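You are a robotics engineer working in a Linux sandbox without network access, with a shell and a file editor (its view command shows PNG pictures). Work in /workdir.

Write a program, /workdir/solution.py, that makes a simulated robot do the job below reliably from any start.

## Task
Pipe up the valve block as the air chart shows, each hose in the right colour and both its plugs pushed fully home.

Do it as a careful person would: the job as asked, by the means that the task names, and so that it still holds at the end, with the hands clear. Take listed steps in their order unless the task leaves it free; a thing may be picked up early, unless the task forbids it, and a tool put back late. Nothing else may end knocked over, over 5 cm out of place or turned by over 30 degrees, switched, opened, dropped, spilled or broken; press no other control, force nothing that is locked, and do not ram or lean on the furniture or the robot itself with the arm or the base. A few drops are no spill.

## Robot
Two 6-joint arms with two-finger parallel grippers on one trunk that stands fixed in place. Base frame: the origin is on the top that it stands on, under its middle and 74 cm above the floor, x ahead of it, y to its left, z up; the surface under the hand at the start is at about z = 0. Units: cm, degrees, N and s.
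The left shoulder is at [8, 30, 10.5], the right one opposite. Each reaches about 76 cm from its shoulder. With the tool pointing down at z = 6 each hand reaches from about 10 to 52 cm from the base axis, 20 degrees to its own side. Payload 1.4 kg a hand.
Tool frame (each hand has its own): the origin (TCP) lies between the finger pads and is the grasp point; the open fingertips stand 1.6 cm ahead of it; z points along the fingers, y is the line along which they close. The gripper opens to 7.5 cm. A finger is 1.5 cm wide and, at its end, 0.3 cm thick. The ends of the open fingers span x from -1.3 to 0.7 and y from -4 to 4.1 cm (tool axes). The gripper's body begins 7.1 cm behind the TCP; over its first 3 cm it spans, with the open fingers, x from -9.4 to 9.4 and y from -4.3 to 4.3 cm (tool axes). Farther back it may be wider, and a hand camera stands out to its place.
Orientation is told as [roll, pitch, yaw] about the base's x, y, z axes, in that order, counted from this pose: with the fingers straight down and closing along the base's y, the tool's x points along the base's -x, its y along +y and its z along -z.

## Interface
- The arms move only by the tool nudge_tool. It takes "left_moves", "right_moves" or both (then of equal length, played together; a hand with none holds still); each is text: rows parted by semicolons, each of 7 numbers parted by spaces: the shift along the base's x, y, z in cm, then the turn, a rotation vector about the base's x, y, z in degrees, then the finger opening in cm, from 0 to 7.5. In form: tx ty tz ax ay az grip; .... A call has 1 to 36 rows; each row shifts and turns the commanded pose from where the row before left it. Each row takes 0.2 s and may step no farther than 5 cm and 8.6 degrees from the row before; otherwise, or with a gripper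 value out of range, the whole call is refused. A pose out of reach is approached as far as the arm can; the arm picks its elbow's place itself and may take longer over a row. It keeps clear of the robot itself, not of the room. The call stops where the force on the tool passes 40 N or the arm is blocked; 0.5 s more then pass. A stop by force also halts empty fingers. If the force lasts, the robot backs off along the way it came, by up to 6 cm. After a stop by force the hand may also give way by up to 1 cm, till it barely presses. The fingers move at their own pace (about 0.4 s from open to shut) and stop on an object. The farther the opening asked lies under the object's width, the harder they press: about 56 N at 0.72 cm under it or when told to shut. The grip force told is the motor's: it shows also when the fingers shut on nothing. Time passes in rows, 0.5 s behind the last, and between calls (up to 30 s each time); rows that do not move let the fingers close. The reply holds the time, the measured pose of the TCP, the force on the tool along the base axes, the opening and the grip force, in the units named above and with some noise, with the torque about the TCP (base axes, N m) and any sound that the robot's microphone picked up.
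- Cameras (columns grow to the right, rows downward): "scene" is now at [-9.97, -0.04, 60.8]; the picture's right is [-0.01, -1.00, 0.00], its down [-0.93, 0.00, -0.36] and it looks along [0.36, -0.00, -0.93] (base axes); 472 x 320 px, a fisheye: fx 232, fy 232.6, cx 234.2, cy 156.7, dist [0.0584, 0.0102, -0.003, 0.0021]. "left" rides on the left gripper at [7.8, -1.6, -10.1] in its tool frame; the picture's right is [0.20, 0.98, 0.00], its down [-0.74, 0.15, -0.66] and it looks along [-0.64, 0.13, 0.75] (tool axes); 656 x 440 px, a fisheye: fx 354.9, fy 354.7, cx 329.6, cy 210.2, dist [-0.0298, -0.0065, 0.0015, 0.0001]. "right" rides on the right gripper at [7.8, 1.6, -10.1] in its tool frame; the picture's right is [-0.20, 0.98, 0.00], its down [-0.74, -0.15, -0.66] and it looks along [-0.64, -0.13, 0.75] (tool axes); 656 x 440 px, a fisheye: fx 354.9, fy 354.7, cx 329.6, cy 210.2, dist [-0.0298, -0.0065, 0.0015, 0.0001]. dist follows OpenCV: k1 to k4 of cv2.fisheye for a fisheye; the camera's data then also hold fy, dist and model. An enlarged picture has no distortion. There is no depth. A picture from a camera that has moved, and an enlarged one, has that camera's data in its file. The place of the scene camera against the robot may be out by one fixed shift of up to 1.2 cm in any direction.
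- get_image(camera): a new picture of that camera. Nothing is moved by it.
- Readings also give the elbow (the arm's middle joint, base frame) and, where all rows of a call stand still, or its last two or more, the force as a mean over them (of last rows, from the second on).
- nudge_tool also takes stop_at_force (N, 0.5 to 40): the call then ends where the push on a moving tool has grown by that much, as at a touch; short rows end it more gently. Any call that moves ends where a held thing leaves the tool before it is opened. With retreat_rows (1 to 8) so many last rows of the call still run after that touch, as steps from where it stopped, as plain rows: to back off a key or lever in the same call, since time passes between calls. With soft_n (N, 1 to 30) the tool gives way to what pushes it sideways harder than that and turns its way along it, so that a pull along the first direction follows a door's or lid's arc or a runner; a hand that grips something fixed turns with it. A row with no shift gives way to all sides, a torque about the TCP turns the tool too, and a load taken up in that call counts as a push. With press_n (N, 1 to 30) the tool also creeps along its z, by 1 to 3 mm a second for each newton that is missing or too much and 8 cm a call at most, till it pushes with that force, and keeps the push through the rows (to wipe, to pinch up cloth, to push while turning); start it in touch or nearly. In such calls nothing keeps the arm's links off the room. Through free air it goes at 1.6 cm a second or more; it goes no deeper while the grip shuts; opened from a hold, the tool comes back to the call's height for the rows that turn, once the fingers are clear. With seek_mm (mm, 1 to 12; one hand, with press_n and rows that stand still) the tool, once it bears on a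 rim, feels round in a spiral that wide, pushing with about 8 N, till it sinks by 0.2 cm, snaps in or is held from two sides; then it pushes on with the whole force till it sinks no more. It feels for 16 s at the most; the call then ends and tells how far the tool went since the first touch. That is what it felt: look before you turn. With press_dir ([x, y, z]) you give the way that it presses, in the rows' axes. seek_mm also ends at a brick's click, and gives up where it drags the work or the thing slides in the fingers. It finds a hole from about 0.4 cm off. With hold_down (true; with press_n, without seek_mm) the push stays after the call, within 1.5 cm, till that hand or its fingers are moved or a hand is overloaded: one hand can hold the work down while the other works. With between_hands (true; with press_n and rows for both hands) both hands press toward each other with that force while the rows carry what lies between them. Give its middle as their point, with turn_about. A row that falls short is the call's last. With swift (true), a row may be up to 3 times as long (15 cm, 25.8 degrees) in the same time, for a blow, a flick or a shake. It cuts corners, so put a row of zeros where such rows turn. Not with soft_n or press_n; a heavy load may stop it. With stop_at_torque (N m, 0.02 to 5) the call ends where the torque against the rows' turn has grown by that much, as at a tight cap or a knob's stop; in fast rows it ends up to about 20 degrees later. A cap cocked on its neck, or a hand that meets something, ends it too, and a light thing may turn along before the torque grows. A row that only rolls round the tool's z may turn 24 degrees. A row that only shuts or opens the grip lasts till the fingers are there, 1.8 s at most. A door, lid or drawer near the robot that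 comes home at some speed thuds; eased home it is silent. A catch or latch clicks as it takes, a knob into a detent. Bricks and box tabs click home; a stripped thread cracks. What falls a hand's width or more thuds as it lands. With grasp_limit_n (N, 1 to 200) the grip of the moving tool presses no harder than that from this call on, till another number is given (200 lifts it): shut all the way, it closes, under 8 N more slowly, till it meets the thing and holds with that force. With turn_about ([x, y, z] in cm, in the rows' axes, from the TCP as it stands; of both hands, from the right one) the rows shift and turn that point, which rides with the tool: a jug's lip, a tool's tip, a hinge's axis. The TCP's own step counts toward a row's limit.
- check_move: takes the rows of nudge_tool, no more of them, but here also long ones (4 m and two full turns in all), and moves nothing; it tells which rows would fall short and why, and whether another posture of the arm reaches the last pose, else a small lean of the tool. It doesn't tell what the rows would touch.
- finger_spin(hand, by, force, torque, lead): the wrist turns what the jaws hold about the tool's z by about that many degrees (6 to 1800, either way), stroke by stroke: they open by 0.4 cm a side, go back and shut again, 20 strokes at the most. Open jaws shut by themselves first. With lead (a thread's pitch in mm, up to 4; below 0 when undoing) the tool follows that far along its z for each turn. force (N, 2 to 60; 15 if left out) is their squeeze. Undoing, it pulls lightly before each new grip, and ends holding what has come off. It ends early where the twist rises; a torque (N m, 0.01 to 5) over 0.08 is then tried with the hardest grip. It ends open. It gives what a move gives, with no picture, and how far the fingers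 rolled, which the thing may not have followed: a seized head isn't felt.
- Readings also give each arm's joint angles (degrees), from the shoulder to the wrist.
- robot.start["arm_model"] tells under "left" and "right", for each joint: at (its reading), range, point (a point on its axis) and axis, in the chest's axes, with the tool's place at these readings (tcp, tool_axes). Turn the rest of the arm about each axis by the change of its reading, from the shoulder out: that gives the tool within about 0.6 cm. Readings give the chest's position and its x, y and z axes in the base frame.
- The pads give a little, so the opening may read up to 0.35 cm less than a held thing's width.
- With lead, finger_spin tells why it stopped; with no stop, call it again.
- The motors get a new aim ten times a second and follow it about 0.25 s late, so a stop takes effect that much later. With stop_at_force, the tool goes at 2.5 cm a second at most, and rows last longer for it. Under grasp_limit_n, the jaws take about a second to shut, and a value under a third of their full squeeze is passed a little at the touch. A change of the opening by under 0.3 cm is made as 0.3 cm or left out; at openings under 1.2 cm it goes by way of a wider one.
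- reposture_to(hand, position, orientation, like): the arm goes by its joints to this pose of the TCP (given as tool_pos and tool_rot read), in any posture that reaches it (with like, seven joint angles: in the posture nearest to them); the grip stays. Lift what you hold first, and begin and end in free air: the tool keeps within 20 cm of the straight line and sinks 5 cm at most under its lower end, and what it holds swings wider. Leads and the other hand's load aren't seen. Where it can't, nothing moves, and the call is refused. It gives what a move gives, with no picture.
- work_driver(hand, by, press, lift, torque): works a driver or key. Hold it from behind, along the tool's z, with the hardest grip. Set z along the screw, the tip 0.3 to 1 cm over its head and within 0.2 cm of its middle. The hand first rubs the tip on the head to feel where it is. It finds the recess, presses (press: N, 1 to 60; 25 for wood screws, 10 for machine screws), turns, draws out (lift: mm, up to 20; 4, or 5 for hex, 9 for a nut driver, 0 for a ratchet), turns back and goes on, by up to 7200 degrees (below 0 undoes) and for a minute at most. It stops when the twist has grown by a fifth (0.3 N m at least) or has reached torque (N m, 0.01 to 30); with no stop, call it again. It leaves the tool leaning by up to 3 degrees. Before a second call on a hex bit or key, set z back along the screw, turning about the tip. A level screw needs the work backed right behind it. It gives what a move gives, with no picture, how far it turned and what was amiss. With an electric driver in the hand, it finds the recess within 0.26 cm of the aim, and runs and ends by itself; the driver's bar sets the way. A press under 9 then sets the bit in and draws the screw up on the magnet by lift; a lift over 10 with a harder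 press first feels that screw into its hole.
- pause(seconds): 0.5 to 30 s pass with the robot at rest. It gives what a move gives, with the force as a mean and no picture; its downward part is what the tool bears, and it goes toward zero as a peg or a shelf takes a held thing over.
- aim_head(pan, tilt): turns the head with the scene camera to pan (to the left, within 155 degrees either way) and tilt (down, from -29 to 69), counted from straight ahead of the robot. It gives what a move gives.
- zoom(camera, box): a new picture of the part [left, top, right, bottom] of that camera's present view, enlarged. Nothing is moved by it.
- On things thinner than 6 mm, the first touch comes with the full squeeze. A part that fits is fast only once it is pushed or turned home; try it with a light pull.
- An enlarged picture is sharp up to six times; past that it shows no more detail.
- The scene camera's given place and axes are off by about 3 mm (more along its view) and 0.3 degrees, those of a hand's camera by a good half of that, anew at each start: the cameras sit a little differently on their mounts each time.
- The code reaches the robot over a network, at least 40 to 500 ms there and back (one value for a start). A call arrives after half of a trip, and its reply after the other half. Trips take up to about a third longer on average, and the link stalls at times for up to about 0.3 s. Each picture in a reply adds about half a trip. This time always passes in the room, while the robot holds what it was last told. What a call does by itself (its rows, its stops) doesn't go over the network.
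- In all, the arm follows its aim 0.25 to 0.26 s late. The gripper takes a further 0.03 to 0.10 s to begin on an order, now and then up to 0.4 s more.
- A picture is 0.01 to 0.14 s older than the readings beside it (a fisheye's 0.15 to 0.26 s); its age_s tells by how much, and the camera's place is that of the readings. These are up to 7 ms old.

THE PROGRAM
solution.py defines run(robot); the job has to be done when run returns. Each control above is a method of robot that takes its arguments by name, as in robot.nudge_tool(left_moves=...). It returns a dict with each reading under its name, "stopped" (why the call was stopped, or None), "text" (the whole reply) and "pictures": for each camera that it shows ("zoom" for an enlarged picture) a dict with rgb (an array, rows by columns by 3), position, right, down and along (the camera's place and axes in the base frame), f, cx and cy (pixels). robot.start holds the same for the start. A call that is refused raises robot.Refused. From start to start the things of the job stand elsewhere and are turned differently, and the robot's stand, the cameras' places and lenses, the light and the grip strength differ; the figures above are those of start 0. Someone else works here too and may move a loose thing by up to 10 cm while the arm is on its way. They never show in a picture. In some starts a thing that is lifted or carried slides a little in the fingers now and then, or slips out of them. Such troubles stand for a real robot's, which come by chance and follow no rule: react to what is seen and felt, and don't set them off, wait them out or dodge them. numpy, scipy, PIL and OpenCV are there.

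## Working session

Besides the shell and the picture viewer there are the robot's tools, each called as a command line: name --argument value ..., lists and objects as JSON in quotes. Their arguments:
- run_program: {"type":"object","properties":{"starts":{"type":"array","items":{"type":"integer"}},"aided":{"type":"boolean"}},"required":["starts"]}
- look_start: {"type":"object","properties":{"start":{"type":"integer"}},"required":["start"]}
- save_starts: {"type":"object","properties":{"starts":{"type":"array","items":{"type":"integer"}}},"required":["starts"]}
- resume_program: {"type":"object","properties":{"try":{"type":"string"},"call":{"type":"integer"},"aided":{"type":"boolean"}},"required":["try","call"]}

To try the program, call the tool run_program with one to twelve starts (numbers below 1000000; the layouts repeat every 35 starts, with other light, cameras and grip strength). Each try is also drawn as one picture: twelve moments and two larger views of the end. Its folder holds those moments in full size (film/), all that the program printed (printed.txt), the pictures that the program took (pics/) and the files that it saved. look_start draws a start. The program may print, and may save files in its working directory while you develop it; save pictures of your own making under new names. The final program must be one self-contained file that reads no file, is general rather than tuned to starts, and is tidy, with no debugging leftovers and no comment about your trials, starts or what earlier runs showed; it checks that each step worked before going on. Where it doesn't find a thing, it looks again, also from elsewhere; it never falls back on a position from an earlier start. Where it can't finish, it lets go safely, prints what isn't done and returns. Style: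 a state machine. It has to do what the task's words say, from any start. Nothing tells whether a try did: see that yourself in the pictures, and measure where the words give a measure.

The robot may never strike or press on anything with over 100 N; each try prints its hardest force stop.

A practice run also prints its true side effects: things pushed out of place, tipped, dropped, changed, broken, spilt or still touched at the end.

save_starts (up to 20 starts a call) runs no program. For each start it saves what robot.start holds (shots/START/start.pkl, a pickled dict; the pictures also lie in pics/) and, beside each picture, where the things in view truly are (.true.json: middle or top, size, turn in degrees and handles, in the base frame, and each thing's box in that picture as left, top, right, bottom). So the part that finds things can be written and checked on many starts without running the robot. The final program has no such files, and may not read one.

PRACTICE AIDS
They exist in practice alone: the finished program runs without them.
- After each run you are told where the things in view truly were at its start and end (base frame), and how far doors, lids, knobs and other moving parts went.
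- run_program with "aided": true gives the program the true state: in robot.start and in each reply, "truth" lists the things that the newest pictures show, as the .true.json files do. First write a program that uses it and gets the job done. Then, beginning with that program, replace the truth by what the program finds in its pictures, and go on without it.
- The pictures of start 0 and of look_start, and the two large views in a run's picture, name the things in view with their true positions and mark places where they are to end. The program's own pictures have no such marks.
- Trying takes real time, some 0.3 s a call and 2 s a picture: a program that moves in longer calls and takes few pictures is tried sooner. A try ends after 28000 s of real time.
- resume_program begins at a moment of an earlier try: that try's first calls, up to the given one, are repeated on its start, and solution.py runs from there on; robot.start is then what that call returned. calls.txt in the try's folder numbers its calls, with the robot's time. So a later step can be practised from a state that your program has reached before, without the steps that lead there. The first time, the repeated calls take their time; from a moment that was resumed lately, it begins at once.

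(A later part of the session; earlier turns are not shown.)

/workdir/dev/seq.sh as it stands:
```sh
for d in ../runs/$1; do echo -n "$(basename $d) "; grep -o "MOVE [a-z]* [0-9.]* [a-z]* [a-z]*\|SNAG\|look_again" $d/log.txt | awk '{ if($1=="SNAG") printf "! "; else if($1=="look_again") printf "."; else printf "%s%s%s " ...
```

```bash
cd /workdir/dev; bash seq.sh '019_*'; grep -c BUG ../runs/019_*/log.txt; grep -h SNAG ../runs/019_*/log.txt | sed 's/^\[[^]]*\] //' | sort | uniq -c
```

```text
019_start18 Flb Flb Fro Fro Fro Slo Fro Srw Frw Frw Flb Srb Flb 
019_start38 Flb Flb Fro Fro Fro Slo Fro Flb Slb Flb Srw Flw Slw Frw 
019_start46 Flb Flb Fro Fro Fro Slo Sro Sro Fro Frw Frw Flb Srb Flb Slb ! Slb ! Slb ! Slb ! Slb ! Srb ! Srb ! Slb ! Slb ! Slb ! ! Srb ! Slb Flb 
019_start47 Fro Fro Fro Slo Fro Frw Frw Flb Flb Flb Slb Flb 
019_start49 Flb Flb Fro Fro Flb Flb Flw Srw Frw Fro Flo 
019_start51 Fro Fro Fro Slo Fro Flb Slb Flb Flb Slb Flb Frw Slw Frw 
019_start73 Flb Slb Flb Fro Fro Fro Slo Fro Flb Slb Flb Srw Flw Slw Frw 
019_start76 Fro Sro Fro Flb Flb Fro Fro Frw Slw Frw Slb Flb Srb ! Srb ! Slb ! Srb ! Slb Flb 
019_start81 Flb Flb Fro Fro Fro Slo Fro ! Sro Slo Fro Frw Frw Flb Srb Flb 
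019_start84 Flb Flb Fro Fro ! Flo Flw Srw Slw Slw Srw Frw Fro Fro Slb Flb Flb 
019_start86 Fro Fro Flb Slb Flb Flb Flb Fro Slo Fro Slw Flw ! Flw ! Slw Flw ! Flw ! Slw Slw Slw Slw Slw Slw ! Slw Slw Slw Slw ..................................
019_start88 Flb Flb Fro Fro Fro Slo Fro Srw Frw Frw Flb Srb Flb 
../runs/019_start18/log.txt:0
../runs/019_start38/log.txt:0
../runs/019_start46/log.txt:0
../runs/019_start47/log.txt:0
../runs/019_start49/log.txt:0
../runs/019_start51/log.txt:0
../runs/019_start73/log.txt:0
../runs/019_start76/log.txt:0
../runs/019_start81/log.txt:0
../runs/019_start84/log.txt:0
../runs/019_start86/log.txt:0
../runs/019_start88/log.txt:0
      1 SNAG stopped in row 10 (right hand): the force on the tool changed by as much as was asked; the commanded pose now lies on the row's line, as far along as the tool got 
      1 SNAG stopped in row 11 (left hand): the force on the tool changed by as much as was asked; the commanded pose now lies on the row's line, as far along as the tool got 
      1 SNAG stopped in row 13 (left hand): the force on the tool changed by as much as was asked; the commanded pose now lies on the row's line, as far along as the tool got 
      1 SNAG stopped in row 2 (left hand): the force on the tool changed by as much as was asked; the commanded pose now lies on the row's line, as far along as the tool got 
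      4 SNAG stopped in row 3 (left hand): the force on the tool changed by as much as was asked; the commanded pose now lies on the row's line, as far along as the tool got 
      2 SNAG stopped in row 3 (right hand): the force on the tool changed by as much as was asked; the commanded pose now lies on the row's line, as far along as the tool got 
      1 SNAG stopped in row 4 (right hand): the force on the tool changed by as much as was asked; the commanded pose now lies on the row's line, as far along as the tool got 
      1 SNAG stopped in row 5 (left hand): the force on the tool changed by as much as was asked; the commanded pose now lies on the row's line, as far along as the tool got 
      1 SNAG stopped in row 7 (right hand): the force on the tool changed by as much as was asked; the commanded pose now lies on the row's line, as far along as the tool got 
      2 SNAG the fingers have missed the hose 
      2 SNAG the hand did not arrive 
      1 SNAG the hose is not where it was 
      3 SNAG the plug does not go home 
      2 SNAG the plug sits badly in the fingers 
```

```bash
cd /workdir/dev; grep -E "MOVE|SNAG|TRUE|  hose white" ../runs/019_start86/log.txt | cut -c1-260 | tail -n +25 | head -150
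```

```text
[377 644s p165]   hose white [(17.9, 30.9, 98, 0.98), (22.3, -16.0, -82, 0.0)] 1
[377 644s p165]   TRUE b(36.8,25.0,4.5) b(36.8,18.0,4.5) b(36.8,8.0,4.5) b(36.8,4.0,4.5) o(36.8,-4.0,4.5) o(36.8,-8.0,4.5) o(36.8,-23.0,4.5) o(16.8,-34.9,0.6) w(17.8,29.9,0.7) w(21.9,-19.0,0.7)
[377 644s p165] MOVE shift 4.55 left orange [ 17.13 -34.15   0.7 ] -97.50 port None (0.0, 0.0) grip [ 18.3  -24.43   1.02] [-101.64   36.      0.  ] goal [ 24.22 -23.3    1.92] laid [ 27.07 -33.66   0.7 ]
[396 695s p172]   hose white [(17.9, 30.9, 98, 0.88), (21.9, -16.6, -87, 0.0)] 1
[396 695s p172]   TRUE b(36.8,25.0,4.5) b(36.8,18.0,4.5) b(36.8,8.0,4.5) b(36.8,4.0,4.5) o(36.8,-4.0,4.5) o(36.8,-8.0,4.5) o(36.8,-23.0,4.5) o(26.3,-34.4,0.7) w(17.7,29.9,0.7) w(21.7,-19.1,0.7)
[396 695s p172] MOVE fit 0.18 right orange [ 27.07 -33.68   0.7 ] -60.00 port 7 (0, 0) grip [ 26.19 -32.14   1.57] [-60.  38.  -0.] goal [ 30.38 -17.06   5.37] laid None
[442 774s p192]   hose white [(17.7, 30.9, 98, 0.88), (22.0, -18.2, -90, 0.86)] 1
[442 774s p192]   TRUE b(36.8,25.0,4.5) b(36.8,18.0,4.5) b(36.8,8.0,4.5) b(36.8,4.0,4.5) o(36.8,-4.0,4.5) o(36.8,-8.0,4.5) o(36.8,-18.0,4.5) o(36.8,-23.0,4.5) w(17.7,29.9,0.7) w(21.7,-19.1,0.7)
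[442 774s p192] MOVE shift 2.66 left white [17.73 30.95  0.7 ] 97.50 port None (0.0, 0.0) grip [18.62 22.12  1.18] [-82.5   8.   -0. ] goal [21.54 34.04  2.08] laid [21.   42.95  0.7 ]
[461 825s p199]   hose white [(20.3, 42.7, 105, 0.99), (21.4, -6.2, -90, 0.87)] 1
[461 825s p199]   TRUE b(36.8,25.0,4.5) b(36.8,18.0,4.5) b(36.8,8.0,4.5) b(36.8,4.0,4.5) o(36.8,-4.0,4.5) o(36.8,-8.0,4.5) o(36.8,-18.0,4.5) o(36.8,-23.0,4.5) w(20.3,41.8,0.6) w(21.1,-7.2,0.6)
[461 825s p199] MOVE fit 0.00 left white [20.26 42.73  0.7 ] 105.00 port 4 (0, 0) grip [20.72 41.01  1.57] [105.  38.   0.] goal [30.27  0.94  5.37] laid None
[477 876s p205] SNAG the plug sits badly in the fingers 
[491 916s p211]   hose white [(20.3, 42.9, 105, 0.95), (19.3, -6.1, -98, 0.81)] 1
[491 916s p211]   TRUE b(36.8,25.0,4.5) b(36.8,18.0,4.5) b(36.8,8.0,4.5) b(36.8,4.0,4.5) o(36.8,-4.0,4.5) o(36.8,-8.0,4.5) o(36.8,-18.0,4.5) o(36.8,-23.0,4.5) w(20.4,41.8,0.6) w(18.9,-7.2,0.6)
[491 916s p211] MOVE fit 5.50 left white [20.26 42.93  0.7 ] 105.00 port 4 (0, 0) grip [20.72 41.21  1.57] [105.  38.   0.] goal [30.27  0.94  5.37] laid None
[568 1045s p237] SNAG the plug does not go home 
[585 1089s p243]   hose white [(20.5, 42.9, 105, 0.96), (17.3, -5.3, -105, 0.86)] 1
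[585 1089s p243]   TRUE b(36.8,25.0,4.5) b(36.8,18.0,4.5) b(36.8,8.0,4.5) b(36.8,4.0,4.5) o(36.8,-4.0,4.5) o(36.8,-8.0,4.5) o(36.8,-18.0,4.5) o(36.8,-23.0,4.5) w(20.6,42.0,0.6) w(16.8,-6.3,0.6)
[585 1089s p243] MOVE shift 1.35 left white [20.46 42.93  0.7 ] 105.00 port None (0.0, 0.0) grip [21.66 37.96  1.18] [102.   8.   0.] goal [22.31 41.93  2.08] laid [21.   46.93  0.7 ]
[604 1133s p250]   hose white [(21.9, 47.3, 105, 0.95), (18.5, -0.9, -105, 0.87)] 1
[604 1133s p250]   TRUE b(36.8,25.0,4.5) b(36.8,18.0,4.5) b(36.8,8.0,4.5) b(36.8,4.0,4.5) o(36.8,-4.0,4.5) o(36.8,-8.0,4.5) o(36.8,-18.0,4.5) o(36.8,-23.0,4.5) w(21.8,46.4,0.6) w(18.0,-1.8,0.6)
[604 1133s p250] MOVE fit 2.00 left white [21.86 47.33  0.7 ] 105.00 port 4 (0, 0) grip [22.32 45.61  1.57] [105.  38.   0.] goal [30.27  0.94  5.37] laid None
[728 1320s p293] SNAG the plug does not go home 
[745 1366s p299]   hose white [(21.9, 47.5, 105, 0.97), (16.6, -0.1, -112, 0.94)] 1
[745 1366s p299]   TRUE b(36.8,25.0,4.5) b(36.8,18.0,4.5) b(36.8,8.0,4.5) b(36.8,4.0,4.5) o(36.8,-4.0,4.5) o(36.8,-8.0,4.5) o(36.8,-18.0,4.5) o(36.8,-23.0,4.5) w(21.9,46.5,0.6) w(16.2,-1.1,0.6)
[745 1366s p299] MOVE fit 7.50 left white [21.86 47.53  0.7 ] 105.00 port 4 (0, 0) grip [22.32 45.81  1.57] [105.  38.   0.] goal [30.27  0.94  5.37] laid None
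[845 1526s p332] SNAG the plug does not go home 
[862 1572s p338]   hose white [(22.1, 47.7, 105, 0.96), (16.4, 0.1, -112, 0.91)] 1
[862 1572s p338]   TRUE b(36.8,25.0,4.5) b(36.8,18.0,4.5) b(36.8,8.0,4.5) b(36.8,4.0,4.5) o(36.8,-4.0,4.5) o(36.8,-8.0,4.5) o(36.8,-18.0,4.5) o(36.8,-23.0,4.5) w(22.0,46.6,0.6) w(16.1,-1.0,0.6)
[862 1572s p338] MOVE shift 2.13 left white [22.06 47.73  0.7 ] 105.00 port None (0.0, 0.0) grip [23.36 42.38  1.15] [105.  22.   0.] goal [14.53 42.77  2.05] laid [12.   47.73  0.7 ]
[881 1618s p345]   hose white [(17.3, 1.1, -105, 0.92), (16.5, 40.7, -75, 0.3)] 1
[881 1618s p345]   TRUE b(36.8,25.0,4.5) b(36.8,18.0,4.5) b(36.8,8.0,4.5) b(36.8,4.0,4.5) o(36.8,-4.0,4.5) o(36.8,-8.0,4.5) o(36.8,-18.0,4.5) o(36.8,-23.0,4.5) w(13.3,47.4,0.6) w(17.0,0.0,0.6)
[881 1618s p345] MOVE shift 9.63 left white [17.26  1.07  0.7 ] -105.00 port None (0.0, 0.0) grip [18.82  6.02  1.18] [-105.    8.    0.] goal [21.83 15.55  2.08] laid [20.27 10.61  0.7 ]
[900 1669s p352]   hose white [(21.1, 10.3, -98, 0.94), (17.0, 46.3, -67, 0.33)] 0
[900 1669s p352]   TRUE b(36.8,25.0,4.5) b(36.8,18.0,4.5) b(36.8,8.0,4.5) b(36.8,4.0,4.5) o(36.8,-4.0,4.5) o(36.8,-8.0,4.5) o(36.8,-18.0,4.5) o(36.8,-23.0,4.5) w(10.5,55.4,0.6) w(20.8,9.2,0.7)
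[900 1669s p352] MOVE shift 12.54 left white [21.13 10.25  0.7 ] -97.50 port None (0.0, 0.0) grip [22.64 21.33  1.18] [-91.5   8.    0. ] goal [23.99 31.24  2.08] laid [22.48 20.16  0.7 ]
[919 1721s p359]   hose white [(24.0, 20.1, -90, 0.9), (14.7, 55.1, 120, 0.0)] 1
[919 1721s p359]   TRUE b(36.8,25.0,4.5) b(36.8,18.0,4.5) b(36.8,8.0,4.5) b(36.8,4.0,4.5) o(36.8,-4.0,4.5) o(36.8,-8.0,4.5) o(36.8,-18.0,4.5) o(36.8,-23.0,4.5) w(6.7,63.6,0.6) w(23.8,19.0,0.6)
[919 1721s p359] MOVE shift 12.64 left white [24.   20.05  0.7 ] -90.00 port None (0.0, 0.0) grip [24.18 25.4   1.18] [90.  8.  0.] goal [24.51 35.4   2.08] laid [24.33 30.04  0.7 ]
[938 1770s p366]   hose white [(25.1, 30.3, -83, 0.88), (15.5, 59.1, 123, 0.0)] 1
[938 1770s p366]   TRUE b(36.8,25.0,4.5) b(36.8,18.0,4.5) b(36.8,8.0,4.5) b(36.8,4.0,4.5) o(36.8,-4.0,4.5) o(36.8,-8.0,4.5) o(36.8,-18.0,4.5) o(36.8,-23.0,4.5) w(1.8,70.3,0.6) w(24.8,29.2,0.6)
[938 1770s p366] MOVE shift 14.51 left white [25.07 30.25  0.7 ] -82.50 port None (0.0, 0.0) grip [24.71 35.21  1.15] [94.5 22.   0. ] goal [24.   45.19  2.05] laid [24.35 40.23  0.7 ]
[957 1817s p373]   hose white [(26.1, 41.3, -60, 0.84), (17.0, 62.2, 96, 0.0)] 1
[957 1817s p373]   TRUE b(36.8,25.0,4.5) b(36.8,18.0,4.5) b(36.8,8.0,4.5) b(36.8,4.0,4.5) o(36.8,-4.0,4.5) o(36.8,-8.0,4.5) o(36.8,-18.0,4.5) o(36.8,-23.0,4.5) w(8.2,74.2,-14.1) w(26.0,40.4,0.6)
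[957 1817s p373] MOVE shift 20.79 left white [26.07 41.32  0.7 ] -60.00 port None (0.0, 0.0) grip [23.87 45.35  1.02] [121.5  36.    0. ] goal [14.55 48.97  1.92] laid [16.75 44.95  0.7 ]
[960 1832s p374] SNAG the hose is not where it was 
[969 1844s p380]   hose white [(26.1, 41.3, -60, 0.84), (17.0, 61.6, 98, 0.0)] 1
[969 1844s p380]   TRUE b(36.8,25.0,4.5) b(36.8,18.0,4.5) b(36.8,8.0,4.5) b(36.8,4.0,4.5) o(36.8,-4.0,4.5) o(36.8,-8.0,4.5) o(36.8,-18.0,4.5) o(36.8,-23.0,4.5) w(8.2,74.2,-14.1) w(26.0,40.4,0.6)
[969 1844s p380] MOVE shift 21.92 left white [17.01 61.59  0.6 ] 98.00 port None (0.0, 0.0) grip [21.68 48.24  1.2 ] [-57.   8.  21.] goal [24.98 38.8   2.1 ] laid [20.31 52.16  0.6 ]
[988 1890s p387]   hose white [(30.3, 32.3, -60, 0.89), (17.4, 64.9, 102, 0.0)] 1
[988 1890s p387]   TRUE b(36.8,25.0,4.5) b(36.8,18.0,4.5) b(36.8,8.0,4.5) b(36.8,4.0,4.5) o(36.8,-4.0,4.5) o(36.8,-8.0,4.5) o(36.8,-18.0,4.5) o(36.8,-23.0,4.5) w(12.8,73.7,-4.9) w(30.3,31.5,0.6)
[988 1890s p387] MOVE shift 12.83 left white [30.27 32.32  0.7 ] -60.00 port None (0.0, 0.0) grip [26.89 37.73  1.18] [-58.5   8.    0. ] goal [21.57 46.2   2.08] laid [24.96 40.8   0.7 ]
[1007 1938s p394]   hose white [(21.7, 43.9, -75, 0.81), (18.0, 64.8, 93, 0.0)] 1
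[1007 1938s p394]   TRUE b(36.8,25.0,4.5) b(36.8,18.0,4.5) b(36.8,8.0,4.5) b(36.8,4.0,4.5) o(36.8,-4.0,4.5) o(36.8,-8.0,4.5) o(36.8,-18.0,4.5) o(36.8,-23.0,4.5) w(15.4,74.3,-20.0) w(21.7,42.7,0.7)
[1007 1938s p394] MOVE shift 26.77 left white [18.05 64.78  0.6 ] 93.00 port None (0.0, 0.0) grip [20.58 47.7   1.02] [109.5  36.    0. ] goal [21.46 41.76  1.92] laid [18.93 58.85  0.6 ]
[1026 1982s p401]   hose white [(22.3, 38.3, -83, 0.85), (18.0, 67.5, 103, 0.0)] 1
[1026 1982s p401]   TRUE b(36.8,25.0,4.5) b(36.8,18.0,4.5) b(36.8,8.0,4.5) b(36.8,4.0,4.5) o(36.8,-4.0,4.5) o(36.8,-8.0,4.5) o(36.8,-18.0,4.5) o(36.8,-23.0,4.5) w(15.9,74.3,-14.2) w(22.1,37.1,0.6)
[1026 1982s p401] MOVE shift 17.06 left white [22.27 38.25  0.7 ] -82.50 port None (0.0, 0.0) grip [21.4  43.16  1.15] [103.5  22.    0. ] goal [13.73 49.57  2.05] laid [14.6  44.67  0.7 ]
[1044 2023s p408]   hose white [(15.0, 45.3, -90, 0.54), (15.7, 52.8, 80, 0.0)] 1
[1044 2023s p408]   TRUE b(36.8,25.0,4.5) b(36.8,18.0,4.5) b(36.8,8.0,4.5) b(36.8,4.0,4.5) o(36.8,-4.0,4.5) o(36.8,-8.0,4.5) o(36.8,-18.0,4.5) o(36.8,-23.0,4.5) w(16.6,74.3,-21.6) w(14.6,44.2,0.6)
[1050 2030s p412]   hose white [(15.0, 45.3, -90, 0.86), (15.1, 53.4, 86, 0.0)] 1
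[1050 2030s p412]   TRUE b(36.8,25.0,4.5) b(36.8,18.0,4.5) b(36.8,8.0,4.5) b(36.8,4.0,4.5) o(36.8,-4.0,4.5) o(36.8,-8.0,4.5) o(36.8,-18.0,4.5) o(36.8,-23.0,4.5) w(14.6,44.2,0.6)
[1056 2035s p416]   hose white [(15.0, 45.3, -90, 0.67), (15.1, 52.8, 88, 0.0)] 1
[1056 2035s p416]   TRUE b(36.8,25.0,4.5) b(36.8,18.0,4.5) b(36.8,8.0,4.5) b(36.8,4.0,4.5) o(36.8,-4.0,4.5) o(36.8,-8.0,4.5) o(36.8,-18.0,4.5) o(36.8,-23.0,4.5) w(14.6,44.2,0.6)
[1062 2041s p420]   TRUE b(36.8,25.0,4.5) b(36.8,18.0,4.5) b(36.8,8.0,4.5) b(36.8,4.0,4.5) o(36.8,-4.0,4.5) o(36.8,-8.0,4.5) o(36.8,-18.0,4.5) o(36.8,-23.0,4.5) w(14.6,44.2,0.6)
[1068 2046s p424]   TRUE b(36.8,25.0,4.5) b(36.8,18.0,4.5) b(36.8,8.0,4.5) b(36.8,4.0,4.5) o(36.8,-4.0,4.5) o(36.8,-8.0,4.5) o(36.8,-18.0,4.5) o(36.8,-23.0,4.5) w(14.6,44.2,0.6)
[1074 2051s p428]   hose white [(15.0, 45.3, -90, 0.84), (15.1, 53.4, 86, 0.0)] 1
[1074 2051s p428]   TRUE b(36.8,25.0,4.5) b(36.8,18.0,4.5) b(36.8,8.0,4.5) b(36.8,4.0,4.5) o(36.8,-4.0,4.5) o(36.8,-8.0,4.5) o(36.8,-18.0,4.5) o(36.8,-23.0,4.5) w(14.6,44.2,0.6)
[1080 2056s p432]   hose white [(14.7, 45.5, -98, 0.43), (16.6, 52.8, 71, 0.0)] 1
[1080 2056s p432]   TRUE b(36.8,25.0,4.5) b(36.8,18.0,4.5) b(36.8,8.0,4.5) b(36.8,4.0,4.5) o(36.8,-4.0,4.5) o(36.8,-8.0,4.5) o(36.8,-18.0,4.5) o(36.8,-23.0,4.5) w(14.6,44.2,0.6)
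[1086 2062s p436]   TRUE b(36.8,25.0,4.5) b(36.8,18.0,4.5) b(36.8,8.0,4.5) b(36.8,4.0,4.5) o(36.8,-4.0,4.5) o(36.8,-8.0,4.5) o(36.8,-18.0,4.5) o(36.8,-23.0,4.5) w(14.6,44.2,0.6)
[1092 2067s p440]   TRUE b(36.8,25.0,4.5) b(36.8,18.0,4.5) b(36.8,8.0,4.5) b(36.8,4.0,4.5) o(36.8,-4.0,4.5) o(36.8,-8.0,4.5) o(36.8,-18.0,4.5) o(36.8,-23.0,4.5) w(14.6,44.2,0.6)
[1098 2072s p444]   hose white [(15.0, 45.3, -90, 0.85), (15.1, 53.4, 86, 0.0)] 1
[1098 2072s p444]   TRUE b(36.8,25.0,4.5) b(36.8,18.0,4.5) b(36.8,8.0,4.5) b(36.8,4.0,4.5) o(36.8,-4.0,4.5) o(36.8,-8.0,4.5) o(36.8,-18.0,4.5) o(36.8,-23.0,4.5) w(14.6,44.2,0.6)
[1104 2077s p448]   hose white [(15.0, 45.3, -90, 0.67), (15.1, 52.8, 88, 0.0)] 1
[1104 2077s p448]   TRUE b(36.8,25.0,4.5) b(36.8,18.0,4.5) b(36.8,8.0,4.5) b(36.8,4.0,4.5) o(36.8,-4.0,4.5) o(36.8,-8.0,4.5) o(36.8,-18.0,4.5) o(36.8,-23.0,4.5) w(14.6,44.2,0.6)
[1110 2083s p452]   TRUE b(36.8,25.0,4.5) b(36.8,18.0,4.5) b(36.8,8.0,4.5) b(36.8,4.0,4.5) o(36.8,-4.0,4.5) o(36.8,-8.0,4.5) o(36.8,-18.0,4.5) o(36.8,-23.0,4.5) w(14.6,44.2,0.6)
[1116 2088s p456]   TRUE b(36.8,25.0,4.5) b(36.8,18.0,4.5) b(36.8,8.0,4.5) b(36.8,4.0,4.5) o(36.8,-4.0,4.5) o(36.8,-8.0,4.5) o(36.8,-18.0,4.5) o(36.8,-23.0,4.5) w(14.6,44.2,0.6)
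[1122 2092s p460]   hose white [(15.0, 45.3, -90, 0.9), (15.1, 53.4, 86, 0.0)] 1
[1122 2092s p460]   TRUE b(36.8,25.0,4.5) b(36.8,18.0,4.5) b(36.8,8.0,4.5) b(36.8,4.0,4.5) o(36.8,-4.0,4.5) o(36.8,-8.0,4.5) o(36.8,-18.0,4.5) o(36.8,-23.0,4.5) w(14.6,44.2,0.6)
[1128 2098s p464]   hose white [(15.0, 45.3, -90, 0.75), (15.3, 52.8, 84, 0.0)] 1
[1128 2098s p464]   TRUE b(36.8,25.0,4.5) b(36.8,18.0,4.5) b(36.8,8.0,4.5) b(36.8,4.0,4.5) o(36.8,-4.0,4.5) o(36.8,-8.0,4.5) o(36.8,-18.0,4.5) o(36.8,-23.0,4.5) w(14.6,44.2,0.6)
[1134 2104s p468]   TRUE b(36.8,25.0,4.5) b(36.8,18.0,4.5) b(36.8,8.0,4.5) b(36.8,4.0,4.5) o(36.8,-4.0,4.5) o(36.8,-8.0,4.5) o(36.8,-18.0,4.5) o(36.8,-23.0,4.5) w(14.6,44.2,0.6)
[1140 2109s p472]   TRUE b(36.8,25.0,4.5) b(36.8,18.0,4.5) b(36.8,8.0,4.5) b(36.8,4.0,4.5) o(36.8,-4.0,4.5) o(36.8,-8.0,4.5) o(36.8,-18.0,4.5) o(36.8,-23.0,4.5) w(14.6,44.2,0.6)
[1146 2114s p476]   hose white [(15.0, 45.3, -90, 0.91), (15.1, 53.4, 86, 0.0)] 1
[1146 2114s p476]   TRUE b(36.8,25.0,4.5) b(36.8,18.0,4.5) b(36.8,8.0,4.5) b(36.8,4.0,4.5) o(36.8,-4.0,4.5) o(36.8,-8.0,4.5) o(36.8,-18.0,4.5) o(36.8,-23.0,4.5) w(14.6,44.2,0.6)
[1152 2120s p480]   hose white [(15.0, 45.3, -90, 0.72), (15.1, 52.8, 88, 0.0)] 1
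[1152 2120s p480]   TRUE b(36.8,25.0,4.5) b(36.8,18.0,4.5) b(36.8,8.0,4.5) b(36.8,4.0,4.5) o(36.8,-4.0,4.5) o(36.8,-8.0,4.5) o(36.8,-18.0,4.5) o(36.8,-23.0,4.5) w(14.6,44.2,0.6)
[1158 2125s p484]   TRUE b(36.8,25.0,4.5) b(36.8,18.0,4.5) b(36.8,8.0,4.5) b(36.8,4.0,4.5) o(36.8,-4.0,4.5) o(36.8,-8.0,4.5) o(36.8,-18.0,4.5) o(36.8,-23.0,4.5) w(14.6,44.2,0.6)
[1164 2130s p488]   TRUE b(36.8,25.0,4.5) b(36.8,18.0,4.5) b(36.8,8.0,4.5) b(36.8,4.0,4.5) o(36.8,-4.0,4.5) o(36.8,-8.0,4.5) o(36.8,-18.0,4.5) o(36.8,-23.0,4.5) w(14.6,44.2,0.6)
[1170 2135s p492]   hose white [(15.0, 45.3, -90, 0.88), (15.1, 53.4, 86, 0.0)] 1
[1170 2135s p492]   TRUE b(36.8,25.0,4.5) b(36.8,18.0,4.5) b(36.8,8.0,4.5) b(36.8,4.0,4.5) o(36.8,-4.0,4.5) o(36.8,-8.0,4.5) o(36.8,-18.0,4.5) o(36.8,-23.0,4.5) w(14.6,44.2,0.6)
[1176 2141s p496]   hose white [(15.0, 45.3, -90, 0.66), (15.1, 52.8, 88, 0.0)] 1
[1176 2141s p496]   TRUE b(36.8,25.0,4.5) b(36.8,18.0,4.5) b(36.8,8.0,4.5) b(36.8,4.0,4.5) o(36.8,-4.0,4.5) o(36.8,-8.0,4.5) o(36.8,-18.0,4.5) o(36.8,-23.0,4.5) w(14.6,44.2,0.6)
[1182 2146s p500]   TRUE b(36.8,25.0,4.5) b(36.8,18.0,4.5) b(36.8,8.0,4.5) b(36.8,4.0,4.5) o(36.8,-4.0,4.5) o(36.8,-8.0,4.5) o(36.8,-18.0,4.5) o(36.8,-23.0,4.5) w(14.6,44.2,0.6)
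[1188 2152s p504]   TRUE b(36.8,25.0,4.5) b(36.8,18.0,4.5) b(36.8,8.0,4.5) b(36.8,4.0,4.5) o(36.8,-4.0,4.5) o(36.8,-8.0,4.5) o(36.8,-18.0,4.5) o(36.8,-23.0,4.5) w(14.6,44.2,0.6)
[1194 2156s p508]   hose white [(15.0, 45.3, -90, 0.86), (15.1, 53.4, 86, 0.0)] 1
[1194 2156s p508]   TRUE b(36.8,25.0,4.5) b(36.8,18.0,4.5) b(36.8,8.0,4.5) b(36.8,4.0,4.5) o(36.8,-4.0,4.5) o(36.8,-8.0,4.5) o(36.8,-18.0,4.5) o(36.8,-23.0,4.5) w(14.6,44.2,0.6)
[1200 2162s p512]   hose white [(15.0, 45.3, -90, 0.67), (14.9, 52.8, 90, 0.0)] 1
[1200 2162s p512]   TRUE b(36.8,25.0,4.5) b(36.8,18.0,4.5) b(36.8,8.0,4.5) b(36.8,4.0,4.5) o(36.8,-4.0,4.5) o(36.8,-8.0,4.5) o(36.8,-18.0,4.5) o(36.8,-23.0,4.5) w(14.6,44.2,0.6)
[1206 2168s p516]   TRUE b(36.8,25.0,4.5) b(36.8,18.0,4.5) b(36.8,8.0,4.5) b(36.8,4.0,4.5) o(36.8,-4.0,4.5) o(36.8,-8.0,4.5) o(36.8,-18.0,4.5) o(36.8,-23.0,4.5) w(14.6,44.2,0.6)
[1212 2173s p520]   TRUE b(36.8,25.0,4.5) b(36.8,18.0,4.5) b(36.8,8.0,4.5) b(36.8,4.0,4.5) o(36.8,-4.0,4.5) o(36.8,-8.0,4.5) o(36.8,-18.0,4.5) o(36.8,-23.0,4.5) w(14.6,44.2,0.6)
[1218 2178s p524]   hose white [(15.0, 45.3, -90, 0.85), (15.1, 53.4, 86, 0.0)] 1
[1218 2178s p524]   TRUE b(36.8,25.0,4.5) b(36.8,18.0,4.5) b(36.8,8.0,4.5) b(36.8,4.0,4.5) o(36.8,-4.0,4.5) o(36.8,-8.0,4.5) o(36.8,-18.0,4.5) o(36.8,-23.0,4.5) w(14.6,44.2,0.6)
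[1224 2183s p528]   hose white [(14.7, 45.5, -98, 0.52), (16.4, 52.8, 72, 0.0)] 1
[1224 2183s p528]   TRUE b(36.8,25.0,4.5) b(36.8,18.0,4.5) b(36.8,8.0,4.5) b(36.8,4.0,4.5) o(36.8,-4.0,4.5) o(36.8,-8.0,4.5) o(36.8,-18.0,4.5) o(36.8,-23.0,4.5) w(14.6,44.2,0.6)
[1230 2189s p532]   TRUE b(36.8,25.0,4.5) b(36.8,18.0,4.5) b(36.8,8.0,4.5) b(36.8,4.0,4.5) o(36.8,-4.0,4.5) o(36.8,-8.0,4.5) o(36.8,-18.0,4.5) o(36.8,-23.0,4.5) w(14.6,44.2,0.6)
[1236 2194s p536]   TRUE b(36.8,25.0,4.5) b(36.8,18.0,4.5) b(36.8,8.0,4.5) b(36.8,4.0,4.5) o(36.8,-4.0,4.5) o(36.8,-8.0,4.5) o(36.8,-18.0,4.5) o(36.8,-23.0,4.5) w(14.6,44.2,0.6)
[1242 2199s p540]   hose white [(15.0, 45.3, -90, 0.9), (15.1, 53.4, 86, 0.0)] 1
[1242 2199s p540]   TRUE b(36.8,25.0,4.5) b(36.8,18.0,4.5) b(36.8,8.0,4.5) b(36.8,4.0,4.5) o(36.8,-4.0,4.5) o(36.8,-8.0,4.5) o(36.8,-18.0,4.5) o(36.8,-23.0,4.5) w(14.6,44.2,0.6)
[1248 2204s p544]   hose white [(15.0, 45.3, -90, 0.66), (14.9, 52.8, 90, 0.0)] 1
[1248 2204s p544]   TRUE b(36.8,25.0,4.5) b(36.8,18.0,4.5) b(36.8,8.0,4.5) b(36.8,4.0,4.5) o(36.8,-4.0,4.5) o(36.8,-8.0,4.5) o(36.8,-18.0,4.5) o(36.8,-23.0,4.5) w(14.6,44.2,0.6)
```

```bash
cd /workdir/dev; awk '/^\[461 /,/^\[585 /' ../runs/019_start86/log.txt | grep -v -E "port [0-9] 1|  hose|TRUE|support" | cut -c1-230 | head -230
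```

```text
[461 825s p199] STATE plan
[461 825s p199] MOVE fit 0.00 left white [20.26 42.73  0.7 ] 105.00 port 4 (0, 0) grip [20.72 41.01  1.57] [105.  38.   0.] goal [30.27  0.94  5.37] laid None
[461 825s p199] STATE approach
[462 837s p199]    . left n 36 [23.77, 38.23, 12.19] [2.9, -25.5, 70.7] F [0.5, -0.1, -0.5] w 2.77  
[463 840s p199]    . left n 10 [20.31, 41.07, 6.58] [1.0, -37.5, 104.3] F [-0.7, 0.3, 0.9] w 2.77  
[463 840s p199] STATE take_plug
[464 840s p200] offset [-0.7  -0.72 -0.  ] 0.85
[465 840s p201] sight [19.85 41.46  0.83] 94.28 0.02 0.57 moved [ 0.29 -0.55  0.13]
[466 843s p201]    . left n 5 [20.24, 39.76, 3.88] [-0.9, -39.4, 95.8] F [0.9, -0.2, 0.5] w 2.77 {'stop_at_force': 10} 
[467 843s p202] sight [20.06 41.39  0.81] 94.03 0.03 0.58 moved [ 0.21 -0.07 -0.02]
[468 845s p202]    . left n 3 [20.26, 39.73, 2.37] [0.0, -39.4, 94.1] F [-0.5, -0.3, 0.2] w 2.77 {'stop_at_force': 10} 
[469 845s p203] sight [20.19 41.26  0.88] 94.21 0.03 0.61 moved [ 0.13 -0.13  0.07]
[470 847s p203]    . left n 2 [20.25, 39.71, 2.28] [0.5, -39.4, 93.6] F [-0.39, 0.08, -0.03] w 1.99  
[471 849s p203]    . left n 5 [20.23, 39.52, 1.85] [0.8, -39.8, 93.0] F [0.5, -2.4, 3.3] w 1.99 {'stop_at_force': 5} ["stopped in row 5 (left hand): the force on the tool changed by as much as was asked; the commanded pose now lie
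[471 849s p203] at grip [ 0.15 -0.09  0.07]
[472 850s p203]    . left n 2 [20.25, 39.46, 1.84] [0.9, -39.8, 92.9] F [-0.75, -0.64, 2.29] w 1.17  
[472 850s p203] STATE carry
[473 869s p203]    . left n 36 [29.52, 4.94, 8.39] [-0.4, -38.6, 10.9] F [-0.3, 0.4, 0.1] w 1.17 {'stop_at_force': 12} 
[474 873s p203]    . left n 6 [30.49, 1.25, 5.4] [-0.8, -38.8, 1.9] F [-0.8, 0.3, 1.6] w 1.17 {'stop_at_force': 12} 
[474 873s p203] STATE inspect
[476 876s p204]    . left n 6 [29.74, -0.45, 4.47] [1.8, -38.2, -3.5] F [-0.67, 2.11, -0.44] w 1.17  
[477 876s p205] held [-0.74  0.02  1.08] along 1.25 pitch -0.20 0.45 white
[477 876s p205] SNAG the plug sits badly in the fingers 
[477 876s p205] STATE put_back
[478 878s p205]    . left n 2 [29.71, -0.46, 4.48] [1.8, -38.2, -3.5] F [-0.8, 1.1, 0.6] w 1.17  
[479 896s p205]    . left n 36 [20.58, 40.01, 8.4] [1.2, -37.8, 101.0] F [-0.1, -1.1, 0.0] w 1.17 {'stop_at_force': 12} 
[480 900s p205]    . left n 6 [19.96, 39.4, 3.34] [1.4, -38.4, 92.5] F [0.3, 0.6, 0.7] w 1.17 {'stop_at_force': 12} 
[481 902s p205]    . left n 6 [20.2, 39.44, 2.1] [1.9, -39.9, 91.3] F [0.1, 0.5, 0.3] w 1.17 {'stop_at_force': 5} 
[481 902s p205] STATE release
[482 903s p205]    . left n 2 [20.32, 39.48, 2.04] [1.6, -40.2, 91.7] F [-0.39, 0.57, 0.32] w 2.77  
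[483 904s p205]    . left n 3 [20.73, 37.61, 4.17] [0.7, -40.2, 92.0] F [-1.5, 1.3, -0.7] w 2.77  
[483 904s p205] STATE withdraw
[484 912s p205]    . left n 36 [15.08, 56.34, 18.6] [0.8, -29.9, 71.0] F [-0.5, -1.5, -0.7] w 2.77  
[485 916s p205]    . left n 15 [-21.47, 57.52, 19.13] [0.4, -30.2, 134.7] F [1.8, -1.5, -1.2] w 2.77  
[485 916s p205] STATE check_fittings
[488 916s p208] STATE survey
[491 916s p211] STATE plan
[491 916s p211] MOVE fit 5.50 left white [20.26 42.93  0.7 ] 105.00 port 4 (0, 0) grip [20.72 41.21  1.57] [105.  38.   0.] goal [30.27  0.94  5.37] laid None
[491 916s p211] STATE approach
[492 928s p211]    . left n 36 [23.16, 38.84, 11.92] [3.4, -27.0, 76.4] F [1.8, 0.3, 0.8] w 2.77  
[493 931s p211]    . left n 8 [20.17, 41.11, 6.67] [1.1, -37.7, 104.4] F [0.3, 0.3, -0.1] w 2.77  
[493 931s p211] STATE take_plug
[494 931s p212] offset [-0.47 -0.78 -0.  ] 0.86
[495 931s p213] sight [20.16 41.22  1.01] 91.06 -0.00 0.55 moved [ 0.37 -0.94  0.31]
[496 934s p213]    . left n 5 [20.42, 39.81, 4.1] [-0.7, -38.5, 92.6] F [1.0, 0.3, 1.4] w 2.77 {'stop_at_force': 10} 
[497 934s p214] sight [20.17 41.46  0.87] 90.73 0.03 0.58 moved [ 0.01  0.24 -0.14]
[498 936s p214]    . left n 3 [20.35, 39.49, 2.25] [0.0, -38.9, 90.3] F [0.3, -0.1, 1.3] w 2.77 {'stop_at_force': 10} 
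[499 936s p215] sight [20.25 41.33  0.83] 90.79 0.03 0.61 moved [ 0.08 -0.13 -0.04]
[500 938s p215]    . left n 2 [20.3, 39.56, 2.22] [0.3, -39.0, 90.2] F [-0.38, -0.17, 0.23] w 1.99  
[501 940s p215]    . left n 4 [20.23, 39.51, 1.84] [0.7, -39.6, 89.5] F [-1.7, 0.1, 4.3] w 1.99 {'stop_at_force': 5} ["stopped in row 4 (left hand): the force on the tool changed by as much as was asked; the commanded pose now lie
[501 940s p215] at grip [ 0.11 -0.05  0.16]
[502 941s p215]    . left n 2 [20.17, 39.63, 1.81] [0.9, -39.7, 89.6] F [-1.14, -1.39, 4.1] w 1.17  
[502 941s p215] STATE carry
[503 960s p215]    . left n 36 [29.56, 4.91, 8.45] [-0.8, -39.0, 11.2] F [-0.7, 2.2, -0.5] w 1.17 {'stop_at_force': 12} 
[504 964s p215]    . left n 6 [30.47, 1.19, 5.47] [-0.7, -38.9, 1.8] F [0.2, 0.2, 0.7] w 1.17 {'stop_at_force': 12} 
[504 964s p215] STATE inspect
[506 967s p216]    . left n 6 [29.62, -0.24, 4.38] [2.1, -38.1, -3.6] F [-0.49, 2.09, -0.21] w 1.17  
[507 967s p217] held [-0.45 -0.03  0.73] along 0.80 pitch -1.90 0.47 white
[507 967s p217] STATE align
[508 967s p218]    tip [-2.71 -0.05 -1.52] tilt [ 0.   -1.77  0.02] tool [ 0.   37.87 -0.44]
[509 970s p218]    . left n 6 [30.55, -0.55, 6.25] [1.9, -36.7, -3.7] F [-0.99, 1.49, -0.62] w 1.17  
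[510 970s p219]    tip [-2.   -0.56  0.25] tilt [ 0.   -0.35 -0.54] tool [-0.54 36.45 -0.59]
[511 972s p219]    . left n 4 [31.56, -0.06, 6.16] [2.8, -36.2, -3.5] F [-1.27, 1.93, -0.88] w 1.17  
[512 972s p220]    tip [-0.98  0.01  0.14] tilt [-0.    0.06  0.1 ] tool [ 0.1  36.04  0.09]
[513 973s p220]    . left n 3 [31.92, 0.14, 6.07] [3.3, -36.1, -3.9] F [-1.32, 2.4, -0.4] w 1.17  
[514 973s p221]    tip [-0.63  0.23  0.03] tilt [-0.    0.14  0.14] tool [ 0.14 35.96  0.56]
[515 975s p221]    . left n 3 [32.11, 0.04, 6.15] [2.9, -35.9, -3.6] F [-1.47, 1.93, -0.51] w 1.17  
[516 975s p222]    tip [-0.44  0.12  0.08] tilt [-0.    0.36  0.16] tool [ 0.16 35.74  0.23]
[517 977s p222]    . left n 3 [32.18, 0.08, 6.09] [3.1, -36.0, -4.0] F [-0.1, -0.16, 0.51] w 1.17  
[518 977s p223]    tip [-0.37  0.12  0.03] tilt [ 0.    0.27 -0.2 ] tool [-0.2  35.83  0.4 ]
[519 979s p223]    . left n 3 [32.2, -0.07, 6.05] [2.7, -36.2, -3.9] F [0.28, -0.63, 0.46] w 1.17  
[520 979s p224]    tip [-0.29  0.01  0.01] tilt [ 0.    0.07 -0.19] tool [-0.19 36.03  0.1 ]
[521 980s p224]    . left n 3 [32.25, -0.07, 6.08] [2.6, -36.3, -3.7] F [-0.88, 1.19, -0.72] w 1.17  
[522 980s p225]    tip [-0.28 -0.    0.03] tilt [ 0.    0.05 -0.19] tool [-0.19 36.05  0.07]
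[522 980s p225] STATE push
[523 982s p225]    . left n 3 [32.71, 0.01, 6.15] [2.6, -36.3, -3.4] F [-1.56, 1.78, -0.31] w 1.17  
[523 982s p225]    bear 0.00 travel 0.40
[524 984s p225]    . left n 4 [33.29, -0.42, 6.4] [1.5, -37.7, -2.7] F [-1.29, 0.95, -0.3] w 1.17  
[524 984s p225]    bear 3.00 travel 1.01
[525 986s p225]    . left n 5 [33.48, -0.3, 6.31] [1.8, -36.9, -3.1] F [-9.8, 2.23, 1.69] w 1.17  
[525 986s p225]    bear 6.00 travel 1.18
[526 987s p225]    . left n 4 [33.55, -0.29, 6.33] [2.4, -36.7, -3.7] F [-13.07, 2.5, 1.99] w 1.17  
[526 987s p225]    bear 9.00 travel 1.25
[527 988s p225]    . left n 4 [33.62, -0.25, 6.36] [2.4, -36.8, -3.7] F [-16.09, 2.49, 2.76] w 1.17  
[527 988s p225]    bear 11.50 travel 1.32
[528 988s p226]    tip [ 0.76 -0.4   0.3 ] tilt [ 0.   -0.06 -0.84] tool [-0.84 36.16 -0.16]
[529 990s p226]    . left n 4 [33.67, -0.24, 6.38] [2.5, -36.8, -3.6] F [-19.39, 3.11, 3.36] w 1.17  
[529 990s p226]    bear 14.00 travel 1.37
[530 992s p226]    . left n 4 [33.7, -0.23, 6.41] [2.6, -36.8, -3.6] F [-20.44, 2.71, 2.0] w 1.17  
[530 992s p226]    bear 16.00 travel 1.40
[531 994s p226]    . left n 4 [33.77, -0.21, 6.38] [2.7, -36.9, -3.7] F [-20.96, 0.79, 2.76] w 1.17  
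[531 994s p226]    bear 18.00 travel 1.47
[532 995s p226]    . left n 4 [33.82, -0.18, 6.39] [2.7, -36.9, -3.7] F [-24.51, 1.67, 4.34] w 1.17  
[532 995s p226]    bear 20.00 travel 1.52
[533 995s p227]    tip [ 0.77 -0.41  0.26] tilt [ 0.    0.14 -1.08] tool [-1.08 35.96  0.16]
[534 997s p227]    . left n 4 [33.87, -0.16, 6.39] [2.9, -36.9, -3.9] F [-27.02, 1.36, 4.23] w 1.17  
[534 997s p227]    bear 22.00 travel 1.57
[535 999s p227]    . left n 4 [33.92, -0.16, 6.41] [2.9, -37.0, -3.9] F [-28.03, 0.95, 3.91] w 1.17  
[535 999s p227]    bear 24.00 travel 1.62
[536 1000s p227]    . left n 4 [33.94, -0.14, 6.41] [2.9, -37.0, -3.8] F [-30.22, 1.11, 3.96] w 1.17  
[536 1000s p227]    bear 26.00 travel 1.64
[537 1004s p227]    . left n 17 [33.36, -0.34, 6.23] [2.2, -35.8, -4.1] F [-2.22, 0.61, 0.39] w 1.17  
[537 1004s p227]    bear 0.00 travel 1.04
[538 1004s p228]    tip [ 0.77 -0.4   0.17] tilt [ 0.    0.49 -0.97] tool [-0.96 35.61 -0.35]
[538 1004s p228] RESULT False 0.77
[539 1006s p228]    . left n 4 [33.03, -0.2, 6.05] [2.6, -35.3, -4.6] F [0.67, -1.06, 0.17] w 1.17  
[539 1006s p228]    bear 2.00 travel 0.39
[540 1008s p228]    . left n 4 [32.06, 0.01, 5.68] [3.3, -33.8, -5.4] F [1.32, -1.66, -0.13] w 1.17  
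[540 1008s p228]    bear 4.00 travel 1.39
[541 1009s p228]    . left n 4 [32.08, -0.13, 5.91] [3.0, -35.4, -4.9] F [1.3, -1.81, -0.14] w 1.17  
[541 1009s p228]    bear 0.00 travel 1.34
[542 1011s p228]    . left n 6 [29.44, -0.54, 6.09] [1.9, -36.1, -4.2] F [0.8, -1.9, -0.4] w 1.17  
[542 1011s p228] STATE inspect
[544 1014s p229]    . left n 5 [28.68, 0.28, 4.88] [3.5, -35.7, -4.4] F [0.8, -1.1, 0.1] w 1.17  
[545 1014s p230] held [-0.42 -0.01  0.7 ] along 0.75 pitch -2.90 0.50 white
[545 1014s p230] STATE align
[546 1014s p231]    tip [-3.79  0.53 -1.22] tilt [ 0.   -0.36 -0.04] tool [-0.04 35.46  0.92]
[547 1017s p231]    . left n 6 [30.88, -0.4, 6.56] [1.2, -37.2, -1.7] F [-0.98, 1.62, -0.38] w 1.17  
[548 1017s p232]    tip [-1.7  -0.25  0.65] tilt [ 0.   -1.8   1.08] tool [ 1.04 36.9  -1.14]
[549 1019s p232]    . left n 4 [31.6, -0.12, 6.18] [2.1, -35.4, -3.3] F [-1.07, 1.63, -0.26] w 1.17  
[550 1019s p233]    tip [-0.99 -0.06  0.15] tilt [ 0.   -0.16 -0.05] tool [-0.05 35.26 -0.37]
[551 1020s p233]    . left n 3 [32.06, -0.1, 6.08] [2.8, -35.1, -3.7] F [-1.31, 1.79, -0.74] w 1.17  
[552 1020s p234]    tip [-0.54 -0.03  0.03] tilt [ 0.    0.18 -0.  ] tool [-0.01 34.92  0.16]
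[552 1020s p234] STATE push
[553 1022s p234]    . left n 4 [32.74, 0.07, 6.11] [3.1, -34.9, -3.9] F [-1.37, 2.13, -0.8] w 1.17  
[553 1022s p234]    bear 0.00 travel 0.62
[554 1024s p234]    . left n 4 [33.16, -0.09, 6.32] [2.7, -36.0, -3.4] F [-1.09, 1.38, -0.69] w 1.17  
[554 1024s p234]    bear 3.00 travel 1.06
[555 1026s p234]    . left n 5 [33.44, -0.06, 6.34] [2.9, -36.1, -3.5] F [-7.88, 1.92, 0.66] w 1.17  
[555 1026s p234]    bear 6.00 travel 1.34
[556 1027s p234]    . left n 5 [33.53, -0.0, 6.36] [3.2, -35.6, -3.9] F [-10.61, -0.53, 3.25] w 1.17  
[556 1027s p234]    bear 9.00 travel 1.42
[557 1029s p234]    . left n 4 [33.62, 0.04, 6.34] [3.2, -35.5, -4.0] F [-12.85, -1.33, 4.14] w 1.17  
[557 1029s p234]    bear 11.50 travel 1.51
[558 1029s p235]    tip [ 0.73 -0.06  0.22] tilt [ 0.    0.15 -0.67] tool [-0.67 34.95  0.55]
[559 1031s p235]    . left n 4 [33.69, 0.04, 6.33] [3.2, -35.6, -4.0] F [-16.3, 0.45, 2.91] w 1.17  
[559 1031s p235]    bear 14.00 travel 1.58
[560 1032s p235]    . left n 4 [33.74, 0.05, 6.36] [3.2, -35.5, -3.9] F [-19.42, 2.55, 1.62] w 1.17  
[560 1032s p235]    bear 16.00 travel 1.63
[561 1034s p235]    . left n 4 [33.79, 0.04, 6.39] [3.2, -35.5, -3.8] F [-20.82, 2.26, 0.78] w 1.17  
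[561 1034s p235]    bear 18.00 travel 1.68
[562 1035s p235]    . left n 4 [33.81, 0.07, 6.4] [3.3, -35.6, -3.9] F [-21.48, 1.18, 3.63] w 1.17  
[562 1035s p235]    bear 20.00 travel 1.70
[563 1035s p236]    tip [ 0.73 -0.07  0.2 ] tilt [ 0.    0.4  -0.82] tool [-0.82 34.7   0.65]
[564 1038s p236]    . left n 4 [33.87, 0.08, 6.39] [3.3, -35.6, -3.8] F [-25.29, 2.51, 1.9] w 1.17  
[564 1038s p236]    bear 22.00 travel 1.76
[565 1039s p236]    . left n 4 [33.9, 0.09, 6.4] [3.3, -35.7, -3.8] F [-26.57, 2.84, 1.44] w 1.17  
[565 1039s p236]    bear 24.00 travel 1.79
[566 1040s p236]    . left n 4 [33.96, 0.12, 6.44] [3.4, -35.7, -3.8] F [-27.81, 1.82, 1.43] w 1.17  
[566 1040s p236]    bear 26.00 travel 1.85
[567 1045s p236]    . left n 17 [33.37, -0.01, 6.15] [3.1, -34.5, -4.4] F [-1.05, 1.01, 0.14] w 1.17  
[567 1045s p236]    bear 0.00 travel 1.24
[568 1045s p237]    tip [ 0.73 -0.    0.07] tilt [ 0.    0.75 -0.6 ] tool [-0.61 34.35  0.47]
[568 1045s p237] RESULT False 0.73
[568 1045s p237] SNAG the plug does not go home 
[568 1045s p237] STATE put_back
[569 1047s p237]    . left n 4 [32.79, 0.09, 5.93] [3.7, -33.5, -5.2] F [0.8, -0.53, 0.0] w 1.17  
[569 1047s p237]    bear 2.00 travel 0.65
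[570 1048s p237]    . left n 5 [31.5, 0.32, 5.5] [4.3, -31.7, -6.0] F [1.22, -1.64, -0.34] w 1.17  
[570 1048s p237]    bear 4.00 travel 1.98
[571 1050s p237]    . left n 4 [31.26, 0.11, 5.79] [3.9, -33.4, -5.4] F [1.26, -2.15, 0.0] w 1.17  
[571 1050s p237]    bear 0.00 travel 2.18
[572 1052s p237]    . left n 4 [29.37, -0.17, 5.85] [3.0, -33.9, -5.0] F [1.0, -1.8, -0.3] w 1.17  
[573 1070s p237]    . left n 36 [20.51, 41.55, 8.68] [0.5, -38.8, 105.8] F [-0.8, -0.6, -1.6] w 1.17 {'stop_at_force': 12} 
[574 1073s p237]    . left n 5 [20.13, 39.72, 3.71] [0.8, -39.6, 90.7] F [1.0, 0.3, 0.7] w 1.17 {'stop_at_force': 12} 
[575 1075s p237]    . left n 7 [20.2, 39.71, 2.01] [1.4, -39.6, 89.3] F [-0.8, 0.5, 0.5] w 1.17 {'stop_at_force': 5} 
[575 1075s p237] STATE release
[576 1077s p237]    . left n 2 [20.26, 39.69, 2.01] [1.3, -39.6, 89.2] F [0.39, 0.34, 1.03] w 2.77  
[577 1078s p237]    . left n 3 [20.63, 37.82, 4.2] [0.9, -39.4, 88.4] F [-0.6, 0.2, -0.9] w 2.77  
[577 1078s p237] STATE withdraw
[578 1086s p237]    . left n 36 [12.62, 57.4, 18.56] [0.8, -30.2, 76.4] F [-0.4, -2.0, -1.1] w 2.77  
[579 1089s p237]    . left n 14 [-21.58, 57.49, 18.98] [0.3, -30.5, 135.0] F [1.9, -1.8, -0.8] w 2.77  
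[579 1089s p237] STATE check_fittings
[582 1089s p240] port 4 None bore 0.93 collar 0.30 -
[582 1089s p240] STATE survey
```

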